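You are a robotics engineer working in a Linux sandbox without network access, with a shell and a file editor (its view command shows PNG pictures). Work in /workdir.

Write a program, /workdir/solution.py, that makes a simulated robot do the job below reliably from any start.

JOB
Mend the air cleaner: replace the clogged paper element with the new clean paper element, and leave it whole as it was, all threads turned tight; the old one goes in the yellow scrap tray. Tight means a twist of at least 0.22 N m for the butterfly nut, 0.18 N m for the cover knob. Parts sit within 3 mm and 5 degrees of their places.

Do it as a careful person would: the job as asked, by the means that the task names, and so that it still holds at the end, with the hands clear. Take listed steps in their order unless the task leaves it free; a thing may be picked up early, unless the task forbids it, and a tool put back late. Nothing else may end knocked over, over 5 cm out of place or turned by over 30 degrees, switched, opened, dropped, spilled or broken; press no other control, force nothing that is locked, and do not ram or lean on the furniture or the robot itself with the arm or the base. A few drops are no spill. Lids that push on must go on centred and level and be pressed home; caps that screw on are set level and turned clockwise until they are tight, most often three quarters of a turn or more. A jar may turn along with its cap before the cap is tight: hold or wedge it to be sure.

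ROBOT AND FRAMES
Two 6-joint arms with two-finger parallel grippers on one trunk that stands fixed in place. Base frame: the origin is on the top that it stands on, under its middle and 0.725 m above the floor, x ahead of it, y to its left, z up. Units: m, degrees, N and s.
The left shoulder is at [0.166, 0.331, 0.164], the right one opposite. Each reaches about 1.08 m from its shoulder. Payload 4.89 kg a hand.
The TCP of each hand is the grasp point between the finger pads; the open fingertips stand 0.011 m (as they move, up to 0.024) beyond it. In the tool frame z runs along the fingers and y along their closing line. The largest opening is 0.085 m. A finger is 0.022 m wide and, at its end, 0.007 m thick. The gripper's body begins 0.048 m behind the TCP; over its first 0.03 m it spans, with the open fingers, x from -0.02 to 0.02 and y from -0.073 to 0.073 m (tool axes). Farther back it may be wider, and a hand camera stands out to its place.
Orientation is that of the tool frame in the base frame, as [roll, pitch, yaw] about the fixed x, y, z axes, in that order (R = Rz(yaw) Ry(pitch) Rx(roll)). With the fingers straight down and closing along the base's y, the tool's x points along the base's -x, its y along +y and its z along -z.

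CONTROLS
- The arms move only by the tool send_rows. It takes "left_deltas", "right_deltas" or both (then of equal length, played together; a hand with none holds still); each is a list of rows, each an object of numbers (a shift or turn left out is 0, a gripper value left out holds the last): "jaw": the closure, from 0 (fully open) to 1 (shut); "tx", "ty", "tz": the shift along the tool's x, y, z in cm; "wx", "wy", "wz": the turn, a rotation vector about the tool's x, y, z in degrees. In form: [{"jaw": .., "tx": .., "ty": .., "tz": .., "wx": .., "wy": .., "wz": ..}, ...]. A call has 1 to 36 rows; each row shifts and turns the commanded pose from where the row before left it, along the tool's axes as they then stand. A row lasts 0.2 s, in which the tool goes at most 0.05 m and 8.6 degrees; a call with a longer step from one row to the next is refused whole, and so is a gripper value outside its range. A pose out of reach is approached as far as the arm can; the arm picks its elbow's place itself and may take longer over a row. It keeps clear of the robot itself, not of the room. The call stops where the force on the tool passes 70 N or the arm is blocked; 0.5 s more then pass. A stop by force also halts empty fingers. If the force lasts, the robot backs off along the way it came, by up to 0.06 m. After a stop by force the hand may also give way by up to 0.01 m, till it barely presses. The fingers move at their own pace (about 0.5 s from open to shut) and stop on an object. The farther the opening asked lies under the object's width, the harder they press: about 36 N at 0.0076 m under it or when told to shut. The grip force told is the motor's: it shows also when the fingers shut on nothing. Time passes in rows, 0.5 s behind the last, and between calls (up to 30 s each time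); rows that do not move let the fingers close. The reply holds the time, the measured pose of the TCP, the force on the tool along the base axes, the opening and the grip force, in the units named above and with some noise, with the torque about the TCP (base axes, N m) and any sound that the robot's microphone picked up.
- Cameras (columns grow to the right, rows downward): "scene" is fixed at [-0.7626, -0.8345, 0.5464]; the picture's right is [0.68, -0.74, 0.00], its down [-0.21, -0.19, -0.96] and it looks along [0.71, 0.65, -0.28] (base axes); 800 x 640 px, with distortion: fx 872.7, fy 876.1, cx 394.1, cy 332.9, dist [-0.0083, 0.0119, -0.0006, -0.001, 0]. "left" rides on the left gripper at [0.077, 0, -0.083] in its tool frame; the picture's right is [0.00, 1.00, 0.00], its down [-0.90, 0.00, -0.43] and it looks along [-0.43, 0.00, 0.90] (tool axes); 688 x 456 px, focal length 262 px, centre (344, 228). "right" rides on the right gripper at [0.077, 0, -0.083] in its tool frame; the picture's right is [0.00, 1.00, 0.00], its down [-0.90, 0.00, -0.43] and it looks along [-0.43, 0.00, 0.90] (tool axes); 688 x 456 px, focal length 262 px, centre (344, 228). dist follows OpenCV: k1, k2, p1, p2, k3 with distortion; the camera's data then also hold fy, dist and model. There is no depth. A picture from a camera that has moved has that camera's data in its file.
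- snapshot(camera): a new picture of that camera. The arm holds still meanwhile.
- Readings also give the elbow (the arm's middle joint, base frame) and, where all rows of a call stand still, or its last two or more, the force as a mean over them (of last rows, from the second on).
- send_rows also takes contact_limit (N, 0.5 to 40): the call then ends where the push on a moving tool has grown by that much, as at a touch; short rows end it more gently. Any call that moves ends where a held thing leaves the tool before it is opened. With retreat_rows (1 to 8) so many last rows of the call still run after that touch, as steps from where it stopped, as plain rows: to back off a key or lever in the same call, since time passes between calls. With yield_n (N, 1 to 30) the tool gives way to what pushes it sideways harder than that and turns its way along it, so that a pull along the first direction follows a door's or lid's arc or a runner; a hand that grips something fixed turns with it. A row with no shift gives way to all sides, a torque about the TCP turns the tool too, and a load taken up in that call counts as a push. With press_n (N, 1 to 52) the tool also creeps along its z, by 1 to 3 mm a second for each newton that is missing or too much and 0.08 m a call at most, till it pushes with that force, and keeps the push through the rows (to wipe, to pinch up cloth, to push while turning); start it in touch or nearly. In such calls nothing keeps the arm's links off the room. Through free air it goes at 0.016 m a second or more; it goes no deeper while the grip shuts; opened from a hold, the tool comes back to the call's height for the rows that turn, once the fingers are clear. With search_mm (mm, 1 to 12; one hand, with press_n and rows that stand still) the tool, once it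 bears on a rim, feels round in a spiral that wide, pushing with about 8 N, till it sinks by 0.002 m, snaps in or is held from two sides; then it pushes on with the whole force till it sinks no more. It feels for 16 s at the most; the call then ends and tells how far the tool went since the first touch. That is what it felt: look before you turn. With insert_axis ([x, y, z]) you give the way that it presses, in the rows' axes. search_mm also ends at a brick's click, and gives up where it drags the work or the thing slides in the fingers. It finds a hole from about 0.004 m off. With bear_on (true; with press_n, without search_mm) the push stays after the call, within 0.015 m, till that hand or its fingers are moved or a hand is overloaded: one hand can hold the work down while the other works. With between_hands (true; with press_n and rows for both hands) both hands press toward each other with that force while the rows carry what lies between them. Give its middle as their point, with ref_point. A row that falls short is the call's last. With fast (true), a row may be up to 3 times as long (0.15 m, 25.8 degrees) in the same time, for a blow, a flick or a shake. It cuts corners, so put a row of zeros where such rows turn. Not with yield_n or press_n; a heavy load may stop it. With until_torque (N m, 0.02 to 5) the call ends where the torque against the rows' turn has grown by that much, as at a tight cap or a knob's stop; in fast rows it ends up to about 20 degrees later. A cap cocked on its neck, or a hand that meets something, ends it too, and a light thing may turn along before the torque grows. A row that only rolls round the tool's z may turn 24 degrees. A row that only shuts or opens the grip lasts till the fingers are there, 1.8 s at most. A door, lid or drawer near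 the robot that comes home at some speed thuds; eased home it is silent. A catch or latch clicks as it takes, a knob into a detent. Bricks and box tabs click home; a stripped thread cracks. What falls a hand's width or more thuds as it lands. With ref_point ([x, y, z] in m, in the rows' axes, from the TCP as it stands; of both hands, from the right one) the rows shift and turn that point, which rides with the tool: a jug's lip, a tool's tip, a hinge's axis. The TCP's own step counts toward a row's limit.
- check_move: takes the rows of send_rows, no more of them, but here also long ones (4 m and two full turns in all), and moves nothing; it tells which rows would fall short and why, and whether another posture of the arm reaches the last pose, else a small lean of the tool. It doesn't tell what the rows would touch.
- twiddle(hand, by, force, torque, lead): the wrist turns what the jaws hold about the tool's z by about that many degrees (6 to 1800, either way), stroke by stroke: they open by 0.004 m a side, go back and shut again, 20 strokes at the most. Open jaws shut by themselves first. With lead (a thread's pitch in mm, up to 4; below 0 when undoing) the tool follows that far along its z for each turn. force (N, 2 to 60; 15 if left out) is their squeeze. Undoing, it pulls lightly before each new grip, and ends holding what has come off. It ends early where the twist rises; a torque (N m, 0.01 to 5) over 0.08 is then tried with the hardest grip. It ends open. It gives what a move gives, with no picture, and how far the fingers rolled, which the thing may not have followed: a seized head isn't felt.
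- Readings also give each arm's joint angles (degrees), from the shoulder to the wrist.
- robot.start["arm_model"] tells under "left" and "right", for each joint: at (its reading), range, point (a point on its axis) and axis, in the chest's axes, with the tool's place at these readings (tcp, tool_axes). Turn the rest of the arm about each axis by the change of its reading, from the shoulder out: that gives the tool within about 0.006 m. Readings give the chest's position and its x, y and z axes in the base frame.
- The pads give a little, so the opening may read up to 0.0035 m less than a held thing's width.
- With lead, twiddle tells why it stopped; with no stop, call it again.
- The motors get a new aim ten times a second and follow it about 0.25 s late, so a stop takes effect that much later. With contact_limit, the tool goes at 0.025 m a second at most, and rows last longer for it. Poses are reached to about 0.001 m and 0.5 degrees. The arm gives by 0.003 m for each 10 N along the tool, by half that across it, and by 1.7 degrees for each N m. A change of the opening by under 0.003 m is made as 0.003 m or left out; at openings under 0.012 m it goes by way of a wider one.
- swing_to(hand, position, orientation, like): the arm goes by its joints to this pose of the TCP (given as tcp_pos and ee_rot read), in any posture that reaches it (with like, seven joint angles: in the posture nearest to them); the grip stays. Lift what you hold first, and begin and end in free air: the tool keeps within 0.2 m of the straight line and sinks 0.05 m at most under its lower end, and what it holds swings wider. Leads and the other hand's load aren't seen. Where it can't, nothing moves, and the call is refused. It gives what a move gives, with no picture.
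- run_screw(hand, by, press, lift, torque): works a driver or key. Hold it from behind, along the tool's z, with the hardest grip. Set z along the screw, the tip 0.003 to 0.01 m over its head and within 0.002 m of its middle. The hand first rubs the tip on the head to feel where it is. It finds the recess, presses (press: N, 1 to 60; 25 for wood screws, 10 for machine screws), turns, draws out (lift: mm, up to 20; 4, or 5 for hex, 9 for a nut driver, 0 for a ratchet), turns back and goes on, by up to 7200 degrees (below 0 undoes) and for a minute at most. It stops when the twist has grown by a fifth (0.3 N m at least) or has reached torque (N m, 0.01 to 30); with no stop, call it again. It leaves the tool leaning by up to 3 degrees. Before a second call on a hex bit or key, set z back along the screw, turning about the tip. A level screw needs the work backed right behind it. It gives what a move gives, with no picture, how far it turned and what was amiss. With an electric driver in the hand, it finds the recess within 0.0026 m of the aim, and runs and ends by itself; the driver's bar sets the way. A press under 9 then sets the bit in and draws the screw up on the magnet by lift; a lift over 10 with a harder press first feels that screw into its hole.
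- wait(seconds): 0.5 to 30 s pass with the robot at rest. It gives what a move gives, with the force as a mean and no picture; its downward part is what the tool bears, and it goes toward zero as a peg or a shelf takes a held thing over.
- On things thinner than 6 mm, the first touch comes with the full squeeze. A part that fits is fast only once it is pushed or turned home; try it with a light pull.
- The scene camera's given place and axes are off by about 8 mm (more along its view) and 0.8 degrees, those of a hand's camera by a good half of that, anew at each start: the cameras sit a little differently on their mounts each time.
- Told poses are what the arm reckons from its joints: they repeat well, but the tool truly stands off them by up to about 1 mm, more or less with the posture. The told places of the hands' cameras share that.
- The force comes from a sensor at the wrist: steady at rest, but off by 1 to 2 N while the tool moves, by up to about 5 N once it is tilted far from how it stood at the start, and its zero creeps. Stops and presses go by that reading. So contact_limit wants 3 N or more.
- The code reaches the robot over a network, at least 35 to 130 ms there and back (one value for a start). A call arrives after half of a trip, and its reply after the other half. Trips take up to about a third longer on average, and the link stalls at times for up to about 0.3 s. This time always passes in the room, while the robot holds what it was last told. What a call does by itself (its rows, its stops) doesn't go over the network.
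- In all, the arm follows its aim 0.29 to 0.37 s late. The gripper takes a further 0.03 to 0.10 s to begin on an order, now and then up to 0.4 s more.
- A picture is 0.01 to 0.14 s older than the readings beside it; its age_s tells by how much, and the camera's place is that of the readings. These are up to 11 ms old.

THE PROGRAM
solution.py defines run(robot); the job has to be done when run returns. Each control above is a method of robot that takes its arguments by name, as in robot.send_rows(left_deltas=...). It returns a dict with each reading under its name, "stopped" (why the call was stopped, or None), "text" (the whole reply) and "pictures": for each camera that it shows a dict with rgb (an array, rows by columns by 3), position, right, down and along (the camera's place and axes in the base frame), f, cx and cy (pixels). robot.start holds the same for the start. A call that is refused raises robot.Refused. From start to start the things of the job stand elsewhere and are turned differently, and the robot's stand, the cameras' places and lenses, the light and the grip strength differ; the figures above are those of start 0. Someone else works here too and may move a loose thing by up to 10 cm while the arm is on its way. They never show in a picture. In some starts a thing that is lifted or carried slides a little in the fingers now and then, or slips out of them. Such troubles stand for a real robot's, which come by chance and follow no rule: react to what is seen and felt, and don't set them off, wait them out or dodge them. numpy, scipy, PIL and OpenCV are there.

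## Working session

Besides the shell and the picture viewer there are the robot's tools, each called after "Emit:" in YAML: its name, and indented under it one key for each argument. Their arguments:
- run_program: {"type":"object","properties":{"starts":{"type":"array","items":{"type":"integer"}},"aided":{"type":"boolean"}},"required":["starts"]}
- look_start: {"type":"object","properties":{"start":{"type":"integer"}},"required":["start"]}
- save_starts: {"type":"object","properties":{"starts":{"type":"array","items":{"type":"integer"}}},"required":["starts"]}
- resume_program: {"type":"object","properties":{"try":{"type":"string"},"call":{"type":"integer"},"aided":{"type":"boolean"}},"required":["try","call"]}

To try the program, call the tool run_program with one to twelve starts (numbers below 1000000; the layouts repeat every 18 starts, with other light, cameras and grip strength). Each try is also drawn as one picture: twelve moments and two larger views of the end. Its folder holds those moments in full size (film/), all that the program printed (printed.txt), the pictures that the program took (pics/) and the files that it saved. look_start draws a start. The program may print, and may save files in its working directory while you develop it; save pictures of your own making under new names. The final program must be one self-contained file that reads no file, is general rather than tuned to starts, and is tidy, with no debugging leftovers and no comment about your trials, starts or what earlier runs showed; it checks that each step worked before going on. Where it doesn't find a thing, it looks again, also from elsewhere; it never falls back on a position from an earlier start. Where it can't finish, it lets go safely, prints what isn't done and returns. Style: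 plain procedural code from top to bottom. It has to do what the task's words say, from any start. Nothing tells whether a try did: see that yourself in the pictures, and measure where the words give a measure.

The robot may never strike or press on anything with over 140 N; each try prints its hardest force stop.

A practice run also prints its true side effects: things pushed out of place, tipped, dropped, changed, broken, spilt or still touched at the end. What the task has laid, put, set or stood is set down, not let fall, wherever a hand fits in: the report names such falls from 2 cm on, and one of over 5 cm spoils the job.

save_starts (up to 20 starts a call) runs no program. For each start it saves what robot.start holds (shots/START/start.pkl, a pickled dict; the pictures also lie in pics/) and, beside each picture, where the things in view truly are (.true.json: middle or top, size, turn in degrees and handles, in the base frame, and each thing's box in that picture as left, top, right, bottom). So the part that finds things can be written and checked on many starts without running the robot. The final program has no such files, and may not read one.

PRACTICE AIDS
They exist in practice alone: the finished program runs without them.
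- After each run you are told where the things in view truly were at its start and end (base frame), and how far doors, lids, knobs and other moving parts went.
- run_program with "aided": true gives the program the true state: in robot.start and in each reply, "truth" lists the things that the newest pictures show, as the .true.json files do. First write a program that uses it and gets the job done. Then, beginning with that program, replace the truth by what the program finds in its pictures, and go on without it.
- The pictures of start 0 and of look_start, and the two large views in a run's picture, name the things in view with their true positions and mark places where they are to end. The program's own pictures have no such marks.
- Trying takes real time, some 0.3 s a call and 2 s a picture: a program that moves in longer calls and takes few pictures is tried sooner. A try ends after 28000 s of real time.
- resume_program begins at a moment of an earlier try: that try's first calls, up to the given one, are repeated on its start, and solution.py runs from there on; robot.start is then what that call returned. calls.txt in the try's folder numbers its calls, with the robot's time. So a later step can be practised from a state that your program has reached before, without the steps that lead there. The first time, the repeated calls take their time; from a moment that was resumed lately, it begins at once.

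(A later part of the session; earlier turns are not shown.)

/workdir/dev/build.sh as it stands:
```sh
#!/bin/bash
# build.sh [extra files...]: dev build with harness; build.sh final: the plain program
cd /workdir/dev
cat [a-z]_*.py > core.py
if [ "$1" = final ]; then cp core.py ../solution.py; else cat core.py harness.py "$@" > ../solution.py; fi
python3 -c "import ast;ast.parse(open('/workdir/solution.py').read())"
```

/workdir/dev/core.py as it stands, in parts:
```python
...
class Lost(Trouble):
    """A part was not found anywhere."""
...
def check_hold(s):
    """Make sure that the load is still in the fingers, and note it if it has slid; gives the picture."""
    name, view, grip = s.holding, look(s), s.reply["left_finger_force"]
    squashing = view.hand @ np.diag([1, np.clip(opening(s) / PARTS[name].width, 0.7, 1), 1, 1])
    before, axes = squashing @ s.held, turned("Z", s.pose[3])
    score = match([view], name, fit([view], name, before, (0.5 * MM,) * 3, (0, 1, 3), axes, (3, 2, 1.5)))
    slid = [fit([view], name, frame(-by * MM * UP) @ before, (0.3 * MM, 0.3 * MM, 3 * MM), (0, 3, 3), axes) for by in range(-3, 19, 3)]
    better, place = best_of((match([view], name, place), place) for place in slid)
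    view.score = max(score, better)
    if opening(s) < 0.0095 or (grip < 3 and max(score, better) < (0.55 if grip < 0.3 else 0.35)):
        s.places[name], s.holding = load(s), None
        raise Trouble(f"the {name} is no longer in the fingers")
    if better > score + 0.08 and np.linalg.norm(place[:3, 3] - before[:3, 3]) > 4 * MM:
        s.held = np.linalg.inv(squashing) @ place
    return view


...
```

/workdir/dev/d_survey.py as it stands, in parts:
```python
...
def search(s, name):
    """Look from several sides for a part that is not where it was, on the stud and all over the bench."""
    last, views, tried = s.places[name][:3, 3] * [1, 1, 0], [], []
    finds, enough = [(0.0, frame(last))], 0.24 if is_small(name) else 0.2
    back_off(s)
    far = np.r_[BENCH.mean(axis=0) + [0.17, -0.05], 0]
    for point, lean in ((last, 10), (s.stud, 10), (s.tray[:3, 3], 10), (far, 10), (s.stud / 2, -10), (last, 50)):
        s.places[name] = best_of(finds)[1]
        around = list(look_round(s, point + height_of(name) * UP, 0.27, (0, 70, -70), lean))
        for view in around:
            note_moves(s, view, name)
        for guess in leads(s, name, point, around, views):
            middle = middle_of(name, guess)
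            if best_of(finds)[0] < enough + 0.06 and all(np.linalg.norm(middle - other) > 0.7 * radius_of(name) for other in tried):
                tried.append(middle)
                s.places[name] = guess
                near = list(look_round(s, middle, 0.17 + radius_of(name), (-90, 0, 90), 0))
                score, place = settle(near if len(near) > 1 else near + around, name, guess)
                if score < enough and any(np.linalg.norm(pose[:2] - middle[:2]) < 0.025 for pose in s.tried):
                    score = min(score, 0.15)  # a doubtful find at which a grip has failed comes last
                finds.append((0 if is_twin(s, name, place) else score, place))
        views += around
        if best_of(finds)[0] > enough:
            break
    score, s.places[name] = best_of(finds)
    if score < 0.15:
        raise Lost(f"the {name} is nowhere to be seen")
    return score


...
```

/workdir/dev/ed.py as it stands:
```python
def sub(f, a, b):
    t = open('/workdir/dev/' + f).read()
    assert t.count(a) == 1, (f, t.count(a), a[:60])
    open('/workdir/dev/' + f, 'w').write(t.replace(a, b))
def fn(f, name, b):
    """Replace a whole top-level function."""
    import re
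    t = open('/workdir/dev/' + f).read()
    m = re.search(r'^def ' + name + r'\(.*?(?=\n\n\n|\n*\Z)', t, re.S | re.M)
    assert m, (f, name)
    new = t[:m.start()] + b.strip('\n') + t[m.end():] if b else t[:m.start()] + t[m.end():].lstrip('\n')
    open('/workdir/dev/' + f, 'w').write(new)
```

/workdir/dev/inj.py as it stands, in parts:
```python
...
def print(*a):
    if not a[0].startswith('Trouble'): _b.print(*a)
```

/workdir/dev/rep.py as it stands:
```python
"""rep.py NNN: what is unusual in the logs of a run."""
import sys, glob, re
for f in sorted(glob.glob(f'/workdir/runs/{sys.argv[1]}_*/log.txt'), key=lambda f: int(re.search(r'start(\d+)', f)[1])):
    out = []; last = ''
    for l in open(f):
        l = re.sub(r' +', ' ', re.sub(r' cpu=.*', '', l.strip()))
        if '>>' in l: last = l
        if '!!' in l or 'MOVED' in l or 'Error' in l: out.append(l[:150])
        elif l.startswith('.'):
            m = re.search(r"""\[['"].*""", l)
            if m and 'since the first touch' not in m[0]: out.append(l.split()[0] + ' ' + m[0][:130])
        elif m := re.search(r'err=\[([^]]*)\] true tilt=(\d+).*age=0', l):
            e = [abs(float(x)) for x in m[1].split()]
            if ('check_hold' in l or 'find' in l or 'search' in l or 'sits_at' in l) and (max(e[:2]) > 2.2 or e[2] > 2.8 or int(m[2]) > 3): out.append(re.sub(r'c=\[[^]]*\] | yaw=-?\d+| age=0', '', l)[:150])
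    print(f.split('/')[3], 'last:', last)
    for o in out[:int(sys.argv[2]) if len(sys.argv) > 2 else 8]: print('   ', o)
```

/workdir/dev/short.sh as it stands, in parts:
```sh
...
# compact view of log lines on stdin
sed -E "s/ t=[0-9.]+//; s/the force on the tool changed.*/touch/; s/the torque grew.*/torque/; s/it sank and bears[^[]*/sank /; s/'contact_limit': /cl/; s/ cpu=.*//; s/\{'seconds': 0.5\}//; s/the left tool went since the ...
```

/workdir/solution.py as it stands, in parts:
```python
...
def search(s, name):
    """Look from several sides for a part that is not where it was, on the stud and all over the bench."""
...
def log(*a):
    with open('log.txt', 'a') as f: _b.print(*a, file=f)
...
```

Emit:
run_program:
  starts: [61,64,67,68,69,70,71,72,73,74,75,76]

```text
start 61: the program ran to its end; ended at 1219 s after 637 calls; force stops 0; side effects: none; picture: runs/035_start61/film.png
truly, at the start (base frame, m): clean paper element middle [0.102, -0.09, 0.026], turned 180.0 degrees; cleaner cover middle [0.02, 0.12, 0.081], turned -90.0 degrees; cover knob middle [0.02, 0.12, 0.146], turned -90.0 degrees; air scrap top [0.17, -0.27, 0.004], turned -90.0 degrees; air cleaner leaflet middle [0.238, 0.238, 0.133], turned -93.0 degrees
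truly, at the end (base frame, m): cleaner cover middle [0.02, 0.12, 0.081], turned -88.0 degrees; cover knob middle [0.02, 0.12, 0.146], turned -113.0 degrees; clogged paper element middle [0.17, -0.271, 0.03], turned -48.0 degrees; air cleaner leaflet middle [0.238, 0.238, 0.133], turned -93.0 degrees
The air cleaner is mended.

start 64: the program ran to its end; ended at 1150 s after 636 calls; force stops 0; side effects: none; picture: runs/035_start64/film.png
truly, at the start (base frame, m): clean paper element middle [0.142, -0.022, 0.026], turned 52.0 degrees; cleaner cover middle [0.07, 0.12, 0.081], turned -90.0 degrees; cover knob middle [0.07, 0.12, 0.146], turned -90.0 degrees; air scrap top [0.22, -0.27, 0.004], turned -90.0 degrees; air cleaner leaflet middle [0.45, 0.226, 0.133], turned -82.0 degrees
truly, at the end (base frame, m): cleaner cover middle [0.069, 0.12, 0.081], turned -90.0 degrees; cover knob middle [0.07, 0.12, 0.146], turned 174.0 degrees; clogged paper element middle [0.221, -0.27, 0.03], turned -57.0 degrees; air scrap top [0.22, -0.27, 0.004], turned -90.0 degrees; air cleaner leaflet middle [0.45, 0.226, 0.133], turned -82.0 degrees
The air cleaner is mended.

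start 67: the program ran to its end; ended at 1386 s after 750 calls; force stops 0; side effects: none; picture: runs/035_start67/film.png
truly, at the start (base frame, m): clean paper element middle [0.122, 0.213, 0.026], turned 164.0 degrees; cleaner cover middle [0.02, 0.17, 0.081], turned -90.0 degrees; cover knob middle [0.02, 0.17, 0.146], turned -90.0 degrees; yellow scrap tray middle [0.17, -0.22, 0.015], turned -90.0 degrees
truly, at the end (base frame, m): cleaner cover middle [0.02, 0.171, 0.081], turned -23.0 degrees; cover knob middle [0.02, 0.17, 0.146], turned 49.0 degrees; clogged paper element middle [0.172, -0.22, 0.03], turned -51.0 degrees; air scrap top [0.17, -0.22, 0.004], turned -90.0 degrees; air cleaner leaflet middle [0.399, 0.225, 0.133], turned -103.0 degrees
Trouble: the cover is no longer in the fingers
Trouble: the cover is no longer in the fingers
Trouble: the cover is not where it should be
The air cleaner is mended.

start 68: the program ran to its end; ended at 1226 s after 644 calls; force stops 0; side effects: none; picture: runs/035_start68/film.png
truly, at the start (base frame, m): clean paper element middle [0.222, -0.125, 0.026], turned -71.0 degrees; cleaner cover middle [0.02, 0.12, 0.081], turned -90.0 degrees; cover knob middle [0.02, 0.12, 0.146], turned -90.0 degrees; air scrap top [0.17, -0.27, 0.004], turned -90.0 degrees
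truly, at the end (base frame, m): cleaner cover middle [0.019, 0.12, 0.081], turned -89.0 degrees; cover knob middle [0.02, 0.12, 0.146], turned -113.0 degrees; clogged paper element middle [0.169, -0.271, 0.03], turned -48.0 degrees; air cleaner leaflet middle [0.244, 0.225, 0.133], turned -92.0 degrees
The air cleaner is mended.

start 69: the program ran to its end; ended at 1169 s after 639 calls; force stops 0; side effects: none; picture: runs/035_start69/film.png
truly, at the start (base frame, m): clean paper element middle [0.167, 0.057, 0.026], turned -140.0 degrees; cleaner cover middle [0.02, 0.17, 0.081], turned -90.0 degrees; cover knob middle [0.02, 0.17, 0.146], turned -90.0 degrees; air scrap top [0.17, -0.22, 0.004], turned -90.0 degrees; air cleaner leaflet middle [0.388, 0.288, 0.133], turned -92.0 degrees; yellow scrap tray middle [0.17, -0.22, 0.015], turned -90.0 degrees
truly, at the end (base frame, m): cleaner cover middle [0.02, 0.169, 0.081], turned -90.0 degrees; cover knob middle [0.02, 0.17, 0.146], turned -104.0 degrees; clogged paper element middle [0.172, -0.22, 0.03], turned -51.0 degrees; air scrap top [0.17, -0.22, 0.004], turned -90.0 degrees; air cleaner leaflet middle [0.388, 0.288, 0.133], turned -92.0 degrees
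The air cleaner is mended.

start 70: the program ran to its end; ended at 1314 s after 738 calls; force stops 0; side effects: none; picture: runs/035_start70/film.png
truly, at the start (base frame, m): clean paper element middle [0.128, 0.15, 0.026], turned -6.0 degrees; cleaner cover middle [0.02, 0.12, 0.081], turned -90.0 degrees; cover knob middle [0.02, 0.12, 0.146], turned -90.0 degrees
truly, at the end (base frame, m): cleaner cover middle [0.021, 0.12, 0.081], turned -86.0 degrees; cover knob middle [0.02, 0.12, 0.146], turned -119.0 degrees; clogged paper element middle [0.171, -0.269, 0.03], turned -48.0 degrees; air cleaner leaflet middle [0.333, 0.14, 0.133], turned -100.0 degrees
Trouble: the lid is no longer in the fingers
Trouble: the lid is no longer in the fingers
Trouble: the nut is no longer in the fingers
The air cleaner is mended.

start 71: the program ran to its end; ended at 1138 s after 635 calls; force stops 0; side effects: none; picture: runs/035_start71/film.png
truly, at the start (base frame, m): clean paper element middle [0.212, 0.065, 0.026], turned 179.0 degrees; cleaner cover middle [0.02, 0.12, 0.081], turned -90.0 degrees; cover knob middle [0.02, 0.12, 0.146], turned -90.0 degrees; air scrap top [0.153, -0.124, 0.004], turned -2.0 degrees; air cleaner leaflet middle [0.407, 0.135, 0.133], turned -103.0 degrees
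truly, at the end (base frame, m): cleaner cover middle [0.02, 0.12, 0.081], turned -89.0 degrees; cover knob middle [0.02, 0.12, 0.146], turned -115.0 degrees; clogged paper element middle [0.155, -0.123, 0.03], turned -85.0 degrees; air scrap top [0.153, -0.124, 0.004], turned -1.0 degrees; yellow scrap tray middle [0.153, -0.124, 0.015], turned -1.0 degrees; air cleaner leaflet middle [0.407, 0.135, 0.133], turned -103.0 degrees
The air cleaner is mended.

start 72: the program ran to its end; ended at 1131 s after 635 calls; force stops 0; side effects: none; picture: runs/035_start72/film.png
truly, at the start (base frame, m): clean paper element middle [0.191, 0.065, 0.026], turned 109.0 degrees; cleaner cover middle [0.02, 0.12, 0.081], turned -90.0 degrees; cover knob middle [0.02, 0.12, 0.146], turned -90.0 degrees
truly, at the end (base frame, m): cleaner cover middle [0.02, 0.12, 0.081], turned -89.0 degrees; cover knob middle [0.02, 0.12, 0.146], turned -116.0 degrees; clogged paper element middle [0.182, -0.167, 0.03], turned -84.0 degrees; air scrap top [0.181, -0.168, 0.004], turned 24.0 degrees; air cleaner leaflet middle [0.371, 0.224, 0.133], turned -91.0 degrees; yellow scrap tray middle [0.181, -0.168, 0.015], turned 24.0 degrees
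The air cleaner is mended.

start 73: the program ran to its end; ended at 1335 s after 727 calls; force stops 0; side effects: none; picture: runs/035_start73/film.png
truly, at the start (base frame, m): clean paper element middle [0.185, 0.173, 0.026], turned 133.0 degrees; cleaner cover middle [0.02, 0.12, 0.081], turned -90.0 degrees; cover knob middle [0.02, 0.12, 0.146], turned -90.0 degrees
truly, at the end (base frame, m): cleaner cover middle [0.02, 0.12, 0.081], turned -89.0 degrees; cover knob middle [0.02, 0.12, 0.146], turned -120.0 degrees; clogged paper element middle [0.17, -0.271, 0.03], turned -51.0 degrees; air scrap top [0.17, -0.27, 0.004], turned -90.0 degrees; air cleaner leaflet middle [0.399, 0.197, 0.133], turned -100.0 degrees
Trouble: the seal is no longer in the fingers
Trouble: the seal is no longer in the fingers
Trouble: the nut is no longer in the fingers
The air cleaner is mended.

start 74: the program ran to its end; ended at 1136 s after 641 calls; force stops 0; side effects: none; picture: runs/035_start74/film.png
truly, at the start (base frame, m): clean paper element middle [0.118, -0.015, 0.026], turned 137.0 degrees; cleaner cover middle [0.07, 0.12, 0.081], turned -90.0 degrees; cover knob middle [0.07, 0.12, 0.146], turned -90.0 degrees; air scrap top [0.22, -0.27, 0.004], turned -90.0 degrees; air cleaner leaflet middle [0.426, 0.207, 0.133], turned -88.0 degrees
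truly, at the end (base frame, m): cleaner cover middle [0.07, 0.12, 0.081], turned -90.0 degrees; clogged paper element middle [0.222, -0.268, 0.03], turned -55.0 degrees; air scrap top [0.22, -0.27, 0.004], turned -90.0 degrees; air cleaner leaflet middle [0.426, 0.207, 0.133], turned -88.0 degrees
The air cleaner is mended.

start 75: the program ran to its end; ended at 1120 s after 636 calls; force stops 0; side effects: none; picture: runs/035_start75/film.png
truly, at the start (base frame, m): clean paper element middle [0.274, -0.058, 0.026], turned -104.0 degrees; cleaner cover middle [0.02, 0.12, 0.081], turned -90.0 degrees; cover knob middle [0.02, 0.12, 0.146], turned -90.0 degrees; air cleaner leaflet middle [0.358, 0.281, 0.133], turned -101.0 degrees
truly, at the end (base frame, m): cleaner cover middle [0.019, 0.12, 0.081], turned -89.0 degrees; cover knob middle [0.02, 0.12, 0.146], turned -114.0 degrees; clogged paper element middle [0.169, -0.27, 0.03], turned -50.0 degrees; air scrap top [0.17, -0.27, 0.004], turned -90.0 degrees; air cleaner leaflet middle [0.358, 0.281, 0.133], turned -101.0 degrees
The air cleaner is mended.

start 76: the program ran to its end; ended at 1186 s after 643 calls; force stops 0; side effects: none; picture: runs/035_start76/film.png
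truly, at the start (base frame, m): clean paper element middle [0.139, 0.001, 0.026], turned 58.0 degrees; cleaner cover middle [0.02, 0.12, 0.081], turned -90.0 degrees; cover knob middle [0.02, 0.12, 0.146], turned -90.0 degrees; air scrap top [0.196, -0.179, 0.004], turned -146.0 degrees; air cleaner leaflet middle [0.38, 0.252, 0.133], turned -101.0 degrees
truly, at the end (base frame, m): cleaner cover middle [0.02, 0.121, 0.081], turned -88.0 degrees; cover knob middle [0.02, 0.12, 0.146], turned -125.0 degrees; clogged paper element middle [0.198, -0.178, 0.03], turned -75.0 degrees; air scrap top [0.196, -0.179, 0.004], turned -146.0 degrees; air cleaner leaflet middle [0.38, 0.252, 0.133], turned -101.0 degrees; yellow scrap tray middle [0.196, -0.179, 0.015], turned -146.0 degrees
The air cleaner is mended.
```

```bash
cd /workdir/dev; python3 rep.py 035 7 | grep -B1 "^  "| grep -v "^--"; grep -h "search [a-z]* ->\|rescue" ../runs/035_*/log.txt | cut -c1-100
```

```text
035_start67 last: [744] >> throw_out old element
    [536] !! check_hold None: Trouble('the cover is no longer in the fingers')
    [568] !! check_hold None: Trouble('the cover is no longer in the fingers')
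    [605] !! find cover: Trouble('the cover is not where it should be')
035_start70 last: [732] >> throw_out old element
    [300] !! check_hold None: Trouble('the lid is no longer in the fingers')
    .341 ['heard: thud']
    [342] !! check_hold None: Trouble('the lid is no longer in the fingers')
    [514] !! check_hold None: Trouble('the nut is no longer in the fingers')
035_start73 last: [721] >> throw_out old element
    [282] !! check_hold None: Trouble('the seal is no longer in the fingers')
    [441] !! check_hold None: Trouble('the seal is no longer in the fingers')
    [503] !! check_hold None: Trouble('the nut is no longer in the fingers')
[555] search cover -> 0.3413 c=[ 0.4277 -0.1447  0.0446] tilt=89.2 yaw=75 cpu=10.4
[587] search cover -> 0.4136 c=[ 0.3159 -0.0914  0.0441] tilt=88.8 yaw=55 cpu=10.2
[625] search cover -> 0.5606 c=[ 0.2957 -0.1908  0.0555] tilt=0.3 yaw=-0 cpu=10.9
[329] search lid -> 0.4534 c=[0.0201 0.1205 0.0843] tilt=0.5 yaw=-0 cpu=4.0
[361] search lid -> 0.5651 c=[ 0.104  -0.1257  0.006 ] tilt=0.7 yaw=-0 cpu=3.2
[533] search nut -> 0.3726 c=[ 0.141  -0.0629  0.0083] tilt=0.2 yaw=171 cpu=26.6
[302] search seal -> 0.4126 c=[0.0195 0.1201 0.1113] tilt=1.0 yaw=0 cpu=5.7
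[461] search seal -> 0.561 c=[0.1876 0.0393 0.0055] tilt=1.6 yaw=0 cpu=5.2
[522] search nut -> 0.3595 c=[0.1485 0.0449 0.0085] tilt=1.9 yaw=107 cpu=23.1
```

View /workdir/runs/035_start67/film.png

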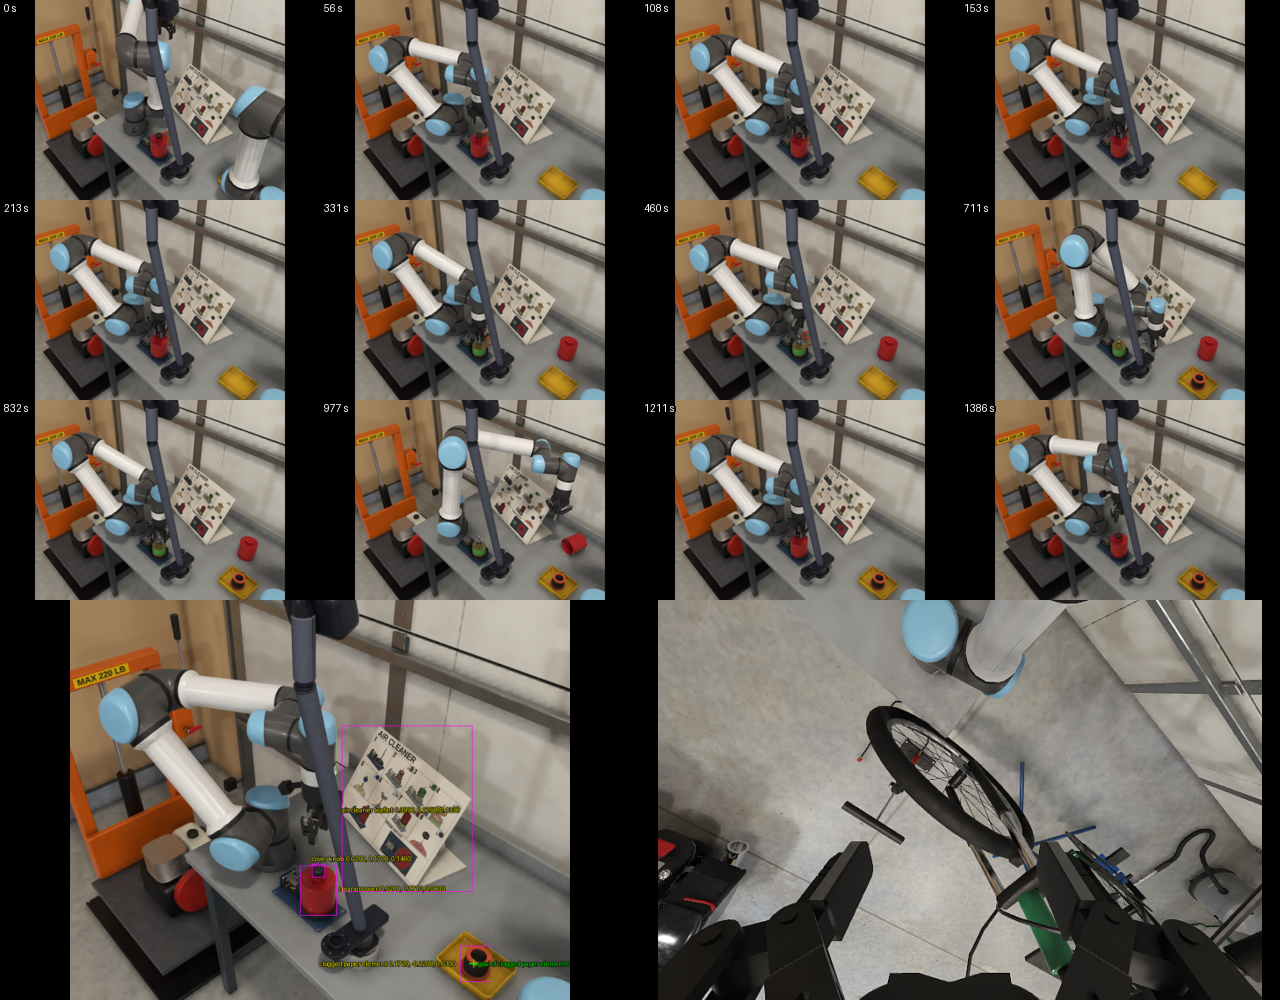

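```bash
cd /workdir/dev; cat > tq.py <<'E'
"""tq.py NNN: the torque stops of each screw_down: asked growth, degrees turned, reading after."""
import sys,glob,re
for f in sorted(glob.glob(f'/workdir/runs/{sys.argv[1]}_*/log.txt')):
    out=[]; y0=t0=0; tot=0
    for l in open(f):
        m=re.search(r' y=([-\d.]+) .*Tz=([-\d.]+)',l)
        if m:
            y,t=float(m[1]),float(m[2])
            if 'until_torque' in l:
                d=(y0-y+20)%360-20; tot+=d
                if 'STOP' in l: out.append(f"{t0+float(re.search(r'until_torque.: (?:np.float64.)?([0-9.]+)',l)[1]):.2f}@{d:.0f}"[1:])
            y0,t0=y,t
        if 'screw_down' in l: out.append(f'={tot/360:.1f} |'); tot=0
    print(f.split('/')[3][9:],*out)
E
python3 tq.py '03[45]'; cat > lint.py <<'E'
import ast,re,builtins,collections
t=open('/workdir/solution.py').read(); tree=ast.parse(t)
words=collections.Counter(re.findall(r'\w+',t))
top=[n.name for n in tree.body if isinstance(n,(ast.FunctionDef,ast.ClassDef))]+[x.id for n in tree.body if isinstance(n,ast.Assign) for x in ast.walk(n.targets[0]) if isinstance(x,ast.Name)]+[a.asname or a.name for n in tree.body if isinstance(n,(ast.Import,ast.ImportFrom)) for a in n.names]
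print('unused',[n for n in top if words[n]<2],'dups',[n for n,c in collections.Counter(top).items() if c>1])
for f in tree.body:
    if isinstance(f,ast.FunctionDef):
        st={x.id for x in ast.walk(f) if isinstance(x,ast.Name) and isinstance(x.ctx,ast.Store)}|{a.arg for a in ast.walk(f) if isinstance(a,ast.arg)}|{g.name for g in ast.walk(f) if isinstance(g,ast.FunctionDef) and g is not f}
        ld={x.id for x in ast.walk(f) if isinstance(x,ast.Name) and isinstance(x.ctx,ast.Load)}
        u=st-ld-{'_'}; d=ld-st-set(top)-set(dir(builtins)); sh=st&set(top)
        if u or d or sh: print(f.name,'unused',u,'undefined',d,'shadows',sh)
print('long',[(i+1,len(l)) for i,l in enumerate(t.split('\n')) if len(l)>130])
E
./build.sh final; python3 lint.py
```

```text
54 .15@175 .45@68 .44@3 =6.2 | .12@175 .37@8 .38@7 =6.0 |
55 .14@76 .44@9 .43@7 =6.1 | .15@174 .37@4 .36@2 =6.0 |
56 .12@55 .45@22 .42@17 =6.1 | .24@7 .35@15 .37@3 =6.1 |
57 .12@97 .45@7 .43@3 =6.2 | .16@172 .36@1 .36@5 =6.0 |
58 .11@55 .42@95 .43@2 =6.3 | .14@176 .34@15 .34@5 =6.1 |
59 .16@176 .45@34 .47@6 =6.1 | .17@177 .37@19 .38@17 =6.1 |
60 .12@53 .44@17 .43@1 =6.4 | .15@5 .36@17 .36@11 =6.1 |
61
62 .15@61 .42@87 .42@3 =6.3 | .23@10 .32@7 .34@1 =6.1 |
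63 .15@49 .44@52 .44@19 =6.2 | .16@3 .36@13 .36@2 =6.0 |
65 .15@43 .45@39 .43@11 =6.1 | .15@177 .36@5 .36@14 =6.1 |
66 .14@55 .44@55 .44@7 =6.2 | .14@175 .36@9 .36@21 =6.1 |
61 .14@55 .43@54 .44@6 =6.2 | .12@175 .34@1 .36@13 =6.0 |
64 .17@54 .44@40 .45@19 =6.2 | .22@2 .34@23 .37@1 =6.1 |
67 .16@178 .42@81 .44@2 =6.2 | .16@177 .37@32 .38@6 =6.6 |
68 .16@48 .45@6 .44@0 =6.3 | .14@172 .38@6 .37@9 =6.0 |
69 .17@37 .49@74 .47@2 =6.2 | .21@178 .40@8 .39@1 =6.0 |
70 .16@45 .45@40 .45@9 =6.1 | .15@172 .37@20 .38@1 =6.1 |
71 .15@57 .45@44 .45@12 =6.2 | .17@176 .38@12 .38@5 =6.0 |
72 .17@179 .44@36 .45@59 =6.3 | .14@174 .36@12 .36@6 =6.1 |
73 .15@47 .46@52 .44@3 =6.2 | .22@4 .37@17 .38@1 =6.1 |
74 .15@40 .45@42 .44@3 =6.1 | .16@178 .37@18 .36@2 =6.5 |
75 .16@58 .47@20 .47@12 =6.1 | .17@175 .37@15 .36@1 =6.0 |
76 .10@52 .43@76 .41@3 =6.2 | .14@176 .35@20 .35@7 =6.1 |
unused ['run'] dups []
fingertip unused set() undefined set() shadows {'opening'}
arm_balls unused set() undefined set() shadows {'rise'}
attempt unused set() undefined {'trouble'} shadows set()
get_ready unused set() undefined {'trouble'} shadows set()
run unused set() undefined {'trouble'} shadows set()
long [(396, 133), (700, 137), (754, 131), (762, 132), (822, 131), (833, 132), (1034, 132), (1129, 135), (1192, 133), (1296, 135), (1320, 133), (1394, 131), (1408, 132), (1559, 140)]
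```

```bash
cd /workdir/dev; for r in 035_start68 034_start58; do grep -B17 -m1 "screw_down" ../runs/$r/log.txt | sed -E "s/np.float64//; s/(0\.[0-9]{3})[0-9]{3,}/\1/; s/ t=[0-9.]+//; s/until_torque/ut/; s/ p=\[[^]]*, ([0-9.]+)\]/ z=\1/" | cut -c1-150; echo; done
```

```text
    .510 send  z=0.1265 y=-171.3 F=[-0.4, -0.4, -0.9] Tz=0.0 o=0.0515 g=0.1  
    .511 jaw 0.0000  z=0.1268 y=-171.3 F=[0.2, -1.5, 0.6] Tz=0.02 o=0.0157 g=37.8  
    .512 spin {'ut': 0.14} z=0.1267 y=141.2 F=[0.3, -0.9, 0.2] Tz=-0.15 o=0.0157 g=37.6 STOP the torque grew by the amount asked; the commanded pose i
    .513 jaw 0.0520  z=0.1267 y=141.7 F=[0.1, -0.8, -0.3] Tz=0.01 o=0.0515 g=0.1  
    .514 send  z=0.1267 y=141.7 F=[0.2, -1.0, -0.1] Tz=0.01 o=0.0515 g=0.1  
    .515 jaw 0.0000  z=0.1271 y=141.7 F=[-0.2, 0.0, 2.8] Tz=0.05 o=0.0157 g=37.7  
    .516 spin {'ut': 0.4} z=0.1271 y=33.7 F=[3.4, 0.2, 2.5] Tz=0.06 o=0.016 g=37.8  
    .517 jaw 0.0520  z=0.1272 y=33.7 F=[0.2, -0.6, -0.8] Tz=0.01 o=0.0521 g=0.1  
    .518 spin  z=0.1261 y=-146.3 F=[0.4, -0.6, -0.8] Tz=0.0 o=0.0521 g=0.1  
    .519 send  z=0.1261 y=-146.5 F=[0.1, -0.6, -0.4] Tz=0.01 o=0.0521 g=0.1  
    .520 jaw 0.0000  z=0.1264 y=-146.9 F=[1.7, -1.5, 0.8] Tz=0.07 o=0.016 g=37.4  
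    .521 spin {'ut': 0.38} z=0.1265 y=-152.9 F=[1.0, -3.7, -0.5] Tz=0.12 o=0.016 g=38.0 STOP the torque grew by the amount asked; the commanded pose i
    .522 jaw 0.0520  z=0.1266 y=-152.9 F=[0.1, -0.6, -0.4] Tz=0.0 o=0.0521 g=0.0  
    .523 send  z=0.1266 y=-152.9 F=[0.1, -0.3, -0.8] Tz=0.0 o=0.0521 g=0.0  
    .524 jaw 0.0000  z=0.1259 y=-152.6 F=[-0.4, 1.9, 3.5] Tz=0.19 o=0.016 g=37.8  
    .525 spin {'ut': 0.25} z=0.126 y=-152.8 F=[-0.2, 1.6, 6.6] Tz=0.12 o=0.016 g=37.6 STOP the torque grew by the amount asked; the commanded pose is 
    .526 jaw 0.0520  z=0.126 y=-152.8 F=[0.1, -0.8, -0.3] Tz=0.0 o=0.0521 g=0.1  
[526] screw_down  ->   cpu=0.1

    .504 send  z=0.1269 y=-170.7 F=[-0.7, 0.2, 0.8] Tz=-0.01 o=0.052 g=0.0  
    .505 jaw 0.0000  z=0.1272 y=-170.7 F=[-0.4, -2.0, 1.9] Tz=-0.01 o=0.0156 g=40.5  
    .506 spin {'ut': 0.14} z=0.127 y=9.3 F=[-5.2, -4.1, 0.8] Tz=0.02 o=0.0156 g=40.0  
    .507 jaw 0.0520  z=0.127 y=9.3 F=[-0.4, 0.0, 0.9] Tz=-0.02 o=0.052 g=0.0  
    .508 spin  z=0.1267 y=-170.4 F=[-0.6, -0.1, 1.2] Tz=0.0 o=0.052 g=0.1  
    .509 send  z=0.1267 y=-170.4 F=[-0.6, -0.1, 1.2] Tz=-0.01 o=0.052 g=0.0  
    .510 jaw 0.0000  z=0.1269 y=-170.5 F=[-0.3, -2.4, 2.1] Tz=-0.03 o=0.0156 g=40.8  
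    .511 spin {'ut': 0.14} z=0.1267 y=134.1 F=[-1.1, -0.8, 1.0] Tz=-0.09 o=0.0156 g=40.7 STOP the torque grew by the amount asked; the commanded pose 
    .512 jaw 0.0520  z=0.1267 y=134.7 F=[-1.0, 0.1, 1.1] Tz=-0.02 o=0.052 g=0.2  
    .513 send  z=0.1266 y=134.7 F=[-1.1, -0.2, 1.0] Tz=-0.02 o=0.052 g=0.0  
    .514 jaw 0.0000  z=0.127 y=134.7 F=[-3.0, -2.0, 1.6] Tz=-0.02 o=0.0156 g=41.1  
    .515 spin {'ut': 0.44} z=0.1268 y=39.7 F=[0.3, -2.4, 1.4] Tz=-0.05 o=0.016 g=40.9 STOP the torque grew by the amount asked; the commanded pose is 
    .516 jaw 0.0520  z=0.1268 y=39.9 F=[-1.1, 0.1, 1.3] Tz=-0.01 o=0.052 g=0.2  
    .517 send  z=0.1259 y=39.9 F=[-0.7, 0.1, 0.8] Tz=-0.01 o=0.052 g=0.0  
    .518 jaw 0.0000  z=0.1261 y=39.9 F=[-0.8, -0.4, 1.2] Tz=0.04 o=0.016 g=41.1  
    .519 spin {'ut': 0.39} z=0.1263 y=37.6 F=[-0.4, -2.3, 1.2] Tz=0.07 o=0.016 g=41.4 STOP the torque grew by the amount asked; the commanded pose is 
    .520 jaw 0.0520  z=0.1263 y=37.7 F=[-0.5, 0.1, 0.7] Tz=-0.02 o=0.052 g=0.0  
[520] screw_down  ->   cpu=0.2
```

```bash
cd /workdir/dev; grep "screw_down" ../runs/034_start57/log.txt; cat > ../solution.py <<'E'
def run(robot):
    def yaw():
        t = robot.snapshot(camera="left")["truth"]; t = t["things"] if isinstance(t, dict) else t
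        return [(x["name"], x["yaw"]) for x in t if x["name"] in ("butterfly nut", "cover knob")]
    print(yaw())
    robot.send_rows(left_deltas=[{"jaw": 1}, {}]); robot.wait(seconds=3)
    for way, tq in ((1, .2), (1, .25), (1, .3), (-1, .2), (-1, .25)):
        a = robot.wait(seconds=3)
        r = robot.send_rows(left_deltas=[{"wz": way * 1.5}] * 12, until_torque=tq)
        print(way, tq, "T0", a["left_ft_torque"][2], "turned", round(r["left_ee_rot"][2] - a["left_ee_rot"][2], 1), bool(r["stopped"]), yaw())
E
```

```text
[560] screw_down  ->   cpu=0.2
[668] screw_down  ->   cpu=0.1
```

Emit:
resume_program:
  try: "034_start57"
  call: 560
  aided: true

```text
start 57: the program ran to its end; ended at 950 s after 18 calls; force stops 1, the hardest at 70 N; side effects: air wing is still touched; picture: runs/036_start57/film.png
truly, at the start (base frame, m): clean paper element middle [0.274, -0.058, 0.026], turned -104.0 degrees; cleaner cover middle [0.02, 0.12, 0.081], turned -90.0 degrees; cover knob middle [0.02, 0.12, 0.146], turned -90.0 degrees; air cleaner leaflet middle [0.358, 0.28, 0.133], turned -101.0 degrees
truly, at the end (base frame, m): foam sleeve middle [0.021, 0.121, 0.053], turned -86.0 degrees; element lid middle [0.02, 0.12, 0.084], turned -113.0 degrees; rubber seal middle [0.02, 0.12, 0.095], turned -127.0 degrees; cleaner cover middle [0.359, -0.18, 0.055], turned -71.0 degrees; butterfly nut middle [0.02, 0.12, 0.108], turned -79.0 degrees; cover knob middle [0.14, 0.12, 0.01], turned -151.0 degrees; clogged paper element middle [0.17, -0.271, 0.03], turned -48.0 degrees; air scrap top [0.17, -0.27, 0.004], turned -90.0 degrees; air cleaner leaflet middle [0.358, 0.28, 0.133], turned -101.0 degrees; yellow scrap tray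 middle [0.17, -0.27, 0.015], turned -90.0 degrees
[('butterfly nut', -71.0), ('cover knob', -151.0)]
1 0.2 T0 0.07 turned -0.2 True [('butterfly nut', -72.0), ('cover knob', -151.0)]
1 0.25 T0 0.12 turned -6.1 True [('butterfly nut', -78.0), ('cover knob', -151.0)]
1 0.3 T0 0.11 turned -1.5 True [('butterfly nut', -79.0), ('cover knob', -151.0)]
-1 0.2 T0 0.1 turned 3.8 True [('butterfly nut', -79.0), ('cover knob', -151.0)]
-1 0.25 T0 -0.05 turned 1.5 True [('butterfly nut', -79.0), ('cover knob', -151.0)]
```

Emit:
resume_program:
  try: "034_start57"
  call: 668
  aided: true

```text
start 57: the program ran to its end; ended at 1152 s after 18 calls; force stops 0; side effects: air knob is still touched; picture: runs/037_start57/film.png
truly, at the start (base frame, m): clean paper element middle [0.274, -0.058, 0.026], turned -104.0 degrees; cleaner cover middle [0.02, 0.12, 0.081], turned -90.0 degrees; cover knob middle [0.02, 0.12, 0.146], turned -90.0 degrees; air cleaner leaflet middle [0.358, 0.28, 0.133], turned -101.0 degrees
truly, at the end (base frame, m): cleaner cover middle [0.02, 0.121, 0.081], turned -90.0 degrees; cover knob middle [0.02, 0.12, 0.146], turned -88.0 degrees; clogged paper element middle [0.17, -0.271, 0.03], turned -48.0 degrees; air scrap top [0.17, -0.27, 0.004], turned -90.0 degrees; air cleaner leaflet middle [0.358, 0.28, 0.133], turned -101.0 degrees; yellow scrap tray middle [0.17, -0.27, 0.015], turned -90.0 degrees
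[('butterfly nut', -71.0), ('cover knob', -105.0)]
1 0.2 T0 -0.14 turned -0.6 True [('butterfly nut', -71.0), ('cover knob', -105.0)]
1 0.25 T0 -0.14 turned -0.9 True [('butterfly nut', -71.0), ('cover knob', -106.0)]
1 0.3 T0 -0.13 turned -0.9 True [('butterfly nut', -71.0), ('cover knob', -106.0)]
-1 0.2 T0 -0.07 turned 0.7 True [('butterfly nut', -71.0), ('cover knob', -105.0)]
-1 0.25 T0 -0.18 turned 17.9 False [('butterfly nut', -71.0), ('cover knob', -88.0)]
```

```bash
cd /workdir/dev; python3 - <<'E'
from ed import *
sub('e_handling.py','    view.score = max(score, better)\n','')
sub('d_survey.py','''        raise Lost(f"the {name} is nowhere to be seen")
    return score
''','''        raise Lost(f"the {name} is nowhere to be seen")
''')
sub('build.sh','''else cat core.py harness.py "$@" > ../solution.py; fi''','''else cat core.py harness.py "$@" | sed -E 's/^(    if opening\\(s\\) < 0.0095)/    view.score = max(score, better)\\n\\1/; s/^(        raise Lost.*)$/\\1\\n    return score/' > ../solution.py; fi''')
E
./build.sh; grep -c "view.score =\|return score$" ../solution.py; ./build.sh final; awk 'length>120 {print FILENAME":"FNR": "$0}' [a-z]_*.py | wc -l; awk 'length>124 {sub(/^ +/,""); print substr(FILENAME,1,1)": "$0}' [a-z]_*.py
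```

```text
2
46
a: colour="orange", tubes=[(35, 18, 0, 4), (28, 18, 4, 48), (29, 18, 48, 52)], rims=[(29, 52), (18.1, 52), (35, 2), (18.1, 0)],
a: colour="black", tubes=[(9, 0, 0, 6), (15.5, 0, 6, 17), (13, 0, 17, 19)], rims=[(15.5, 16.5), (15.5, 6), (8.5, 0), (3, 0)],
a: WING = np.array([(8.3, 9.5), (13, 17), (18, 17), (19, 9.8), (14.5, 3.6), (8.3, 1.6)])  # outline of a wing in mm: (radius, z)
b: """Many ways to a pose, of level and plumb legs. Short ones come first, and those that keep a load low and off other parts."""
b: middle = s.pose + shares * (goal - s.pose) + np.r_[chance.normal(0, 0.08, 2) * (chance.random() < wildness), 0, 0, 0]
b: """The first way to above a pose that keeps clear of everything known, or else a narrow one; it and the pose must be in reach."""
c: points, slopes, misses = (np.concatenate(each) for each in zip(*[edge_misses(v, name, place, reach) for v in views]))
c: turns += [turned("ZXZ", angle, tilt, roll) for angle in ([0] if tilt == 180 else range(0, 360, 15)) for roll in rolls]
c: heights += [place[2, 3] + high * MM for outer, inner, _, high in PARTS[other].tubes if other != name and inner <= radius < outer]
c: maps.append(sum(layer(z * 3 * cell, angle % 8 * 22.5)[x:x - 50, y:y - 50] for x, y, z, angle in cells) / (len(cells) + 20))
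c: guesses = [guess for z in np.arange(PARTS[name].seat, STUD_TOP + 2 * MM, 2 * MM) for guess in ways_round(name, s.stud + z * UP)]
c: place = max(places, key=lambda place: match([view], name, place) - 0.004 * min(abs(place[2, 3] - PARTS[name].seat) / MM, 8))
c: s.fixtures["tray"] = [box([*middle, TRAY[2] / 2] + side * axes @ (axis * TRAY / 2), (1 - axis) * TRAY / 2, axes, MM)
c: box(axes @ ([front, middle, 0] + top / 2), [0.005, half, np.linalg.norm(top) / 2], axes @ turned("Y", bearing(top[::-2]))),
d: stances = [(heading, lean), (heading, 0), (heading / 2, lean), (heading / 2, 45), (heading / 3, 55), (0, lean), (0, 35), (0, 0)]
d: """Edge points of a part, their slopes and their misses from a guess, in a picture of a camera that is not yet calibrated."""
d: clear = [z for z in (0.18, 0.22, 0.26) if clearance(s, [raised(s.pose, z - s.pose[2])], opening(s), obstacles(s)) > 0.015]
d: leaning = max((fit(views, name, place, (0.01,) * 3, (15,) * 3, reaches=(9, 7) + reaches) for place in propped), key=merit)
d: if best_of(finds)[0] < enough + 0.06 and all(np.linalg.norm(middle - other) > 0.7 * radius_of(name) for other in tried):
e: slid = [fit([view], name, frame(-by * MM * UP) @ before, (0.3 * MM, 0.3 * MM, 3 * MM), (0, 3, 3), axes) for by in range(-3, 19, 3)]
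e: poses = sorted(poses, key=lambda pose: sum((np.abs(pose - other) < [0.02, 0.02, 0.02, 25, 15]).all() for other in s.tried))
e: return by_room(s, name, [grip_pose(name, place[:3, 3], heading) for heading in grip_headings(s, name) if tilt_of(place) < ASKEW])
e: """Bring the load over the first of these points where the hand has ample room, or else just enough; gives that point."""
e: options.append((min(30 * room, room, 0.015) / MM - max(tilt_left, 10) - 100 * abs(held[1, 2]) - 0.1 * abs(lean), pose))
e: spaces = [np.linalg.norm(s.places[other][:2, 3] - s.places[name][:2, 3]) - radius_of(other) - radius_of(name) for other in loose]
e: """With shut fingers, push a part that can't be gripped toward more room; a tall one that stands on its head falls over."""
f: "nut": nearest(bearing(s.places[name][:3, 0]) + WING_LAG, stroke_end(s, 0), 180)}.get(name, easy_heading(s, s.stud))
f: circle = [[np.cos(i * np.pi / 4) * 1.5 * MM, np.sin(i * np.pi / 4) * 1.5 * MM, -by * i / 8, 7 * (-1) ** i, 0] for i in range(8)]
z: "mast": drum(np.eye(4), 0.056, 0.09) + [box([-0.015, 0, 0.1], [0.095, 0.028, 0.015]), rod([-0.02, 0, 0.11], [-0.15, 0, 0.7], 0.02)],
```

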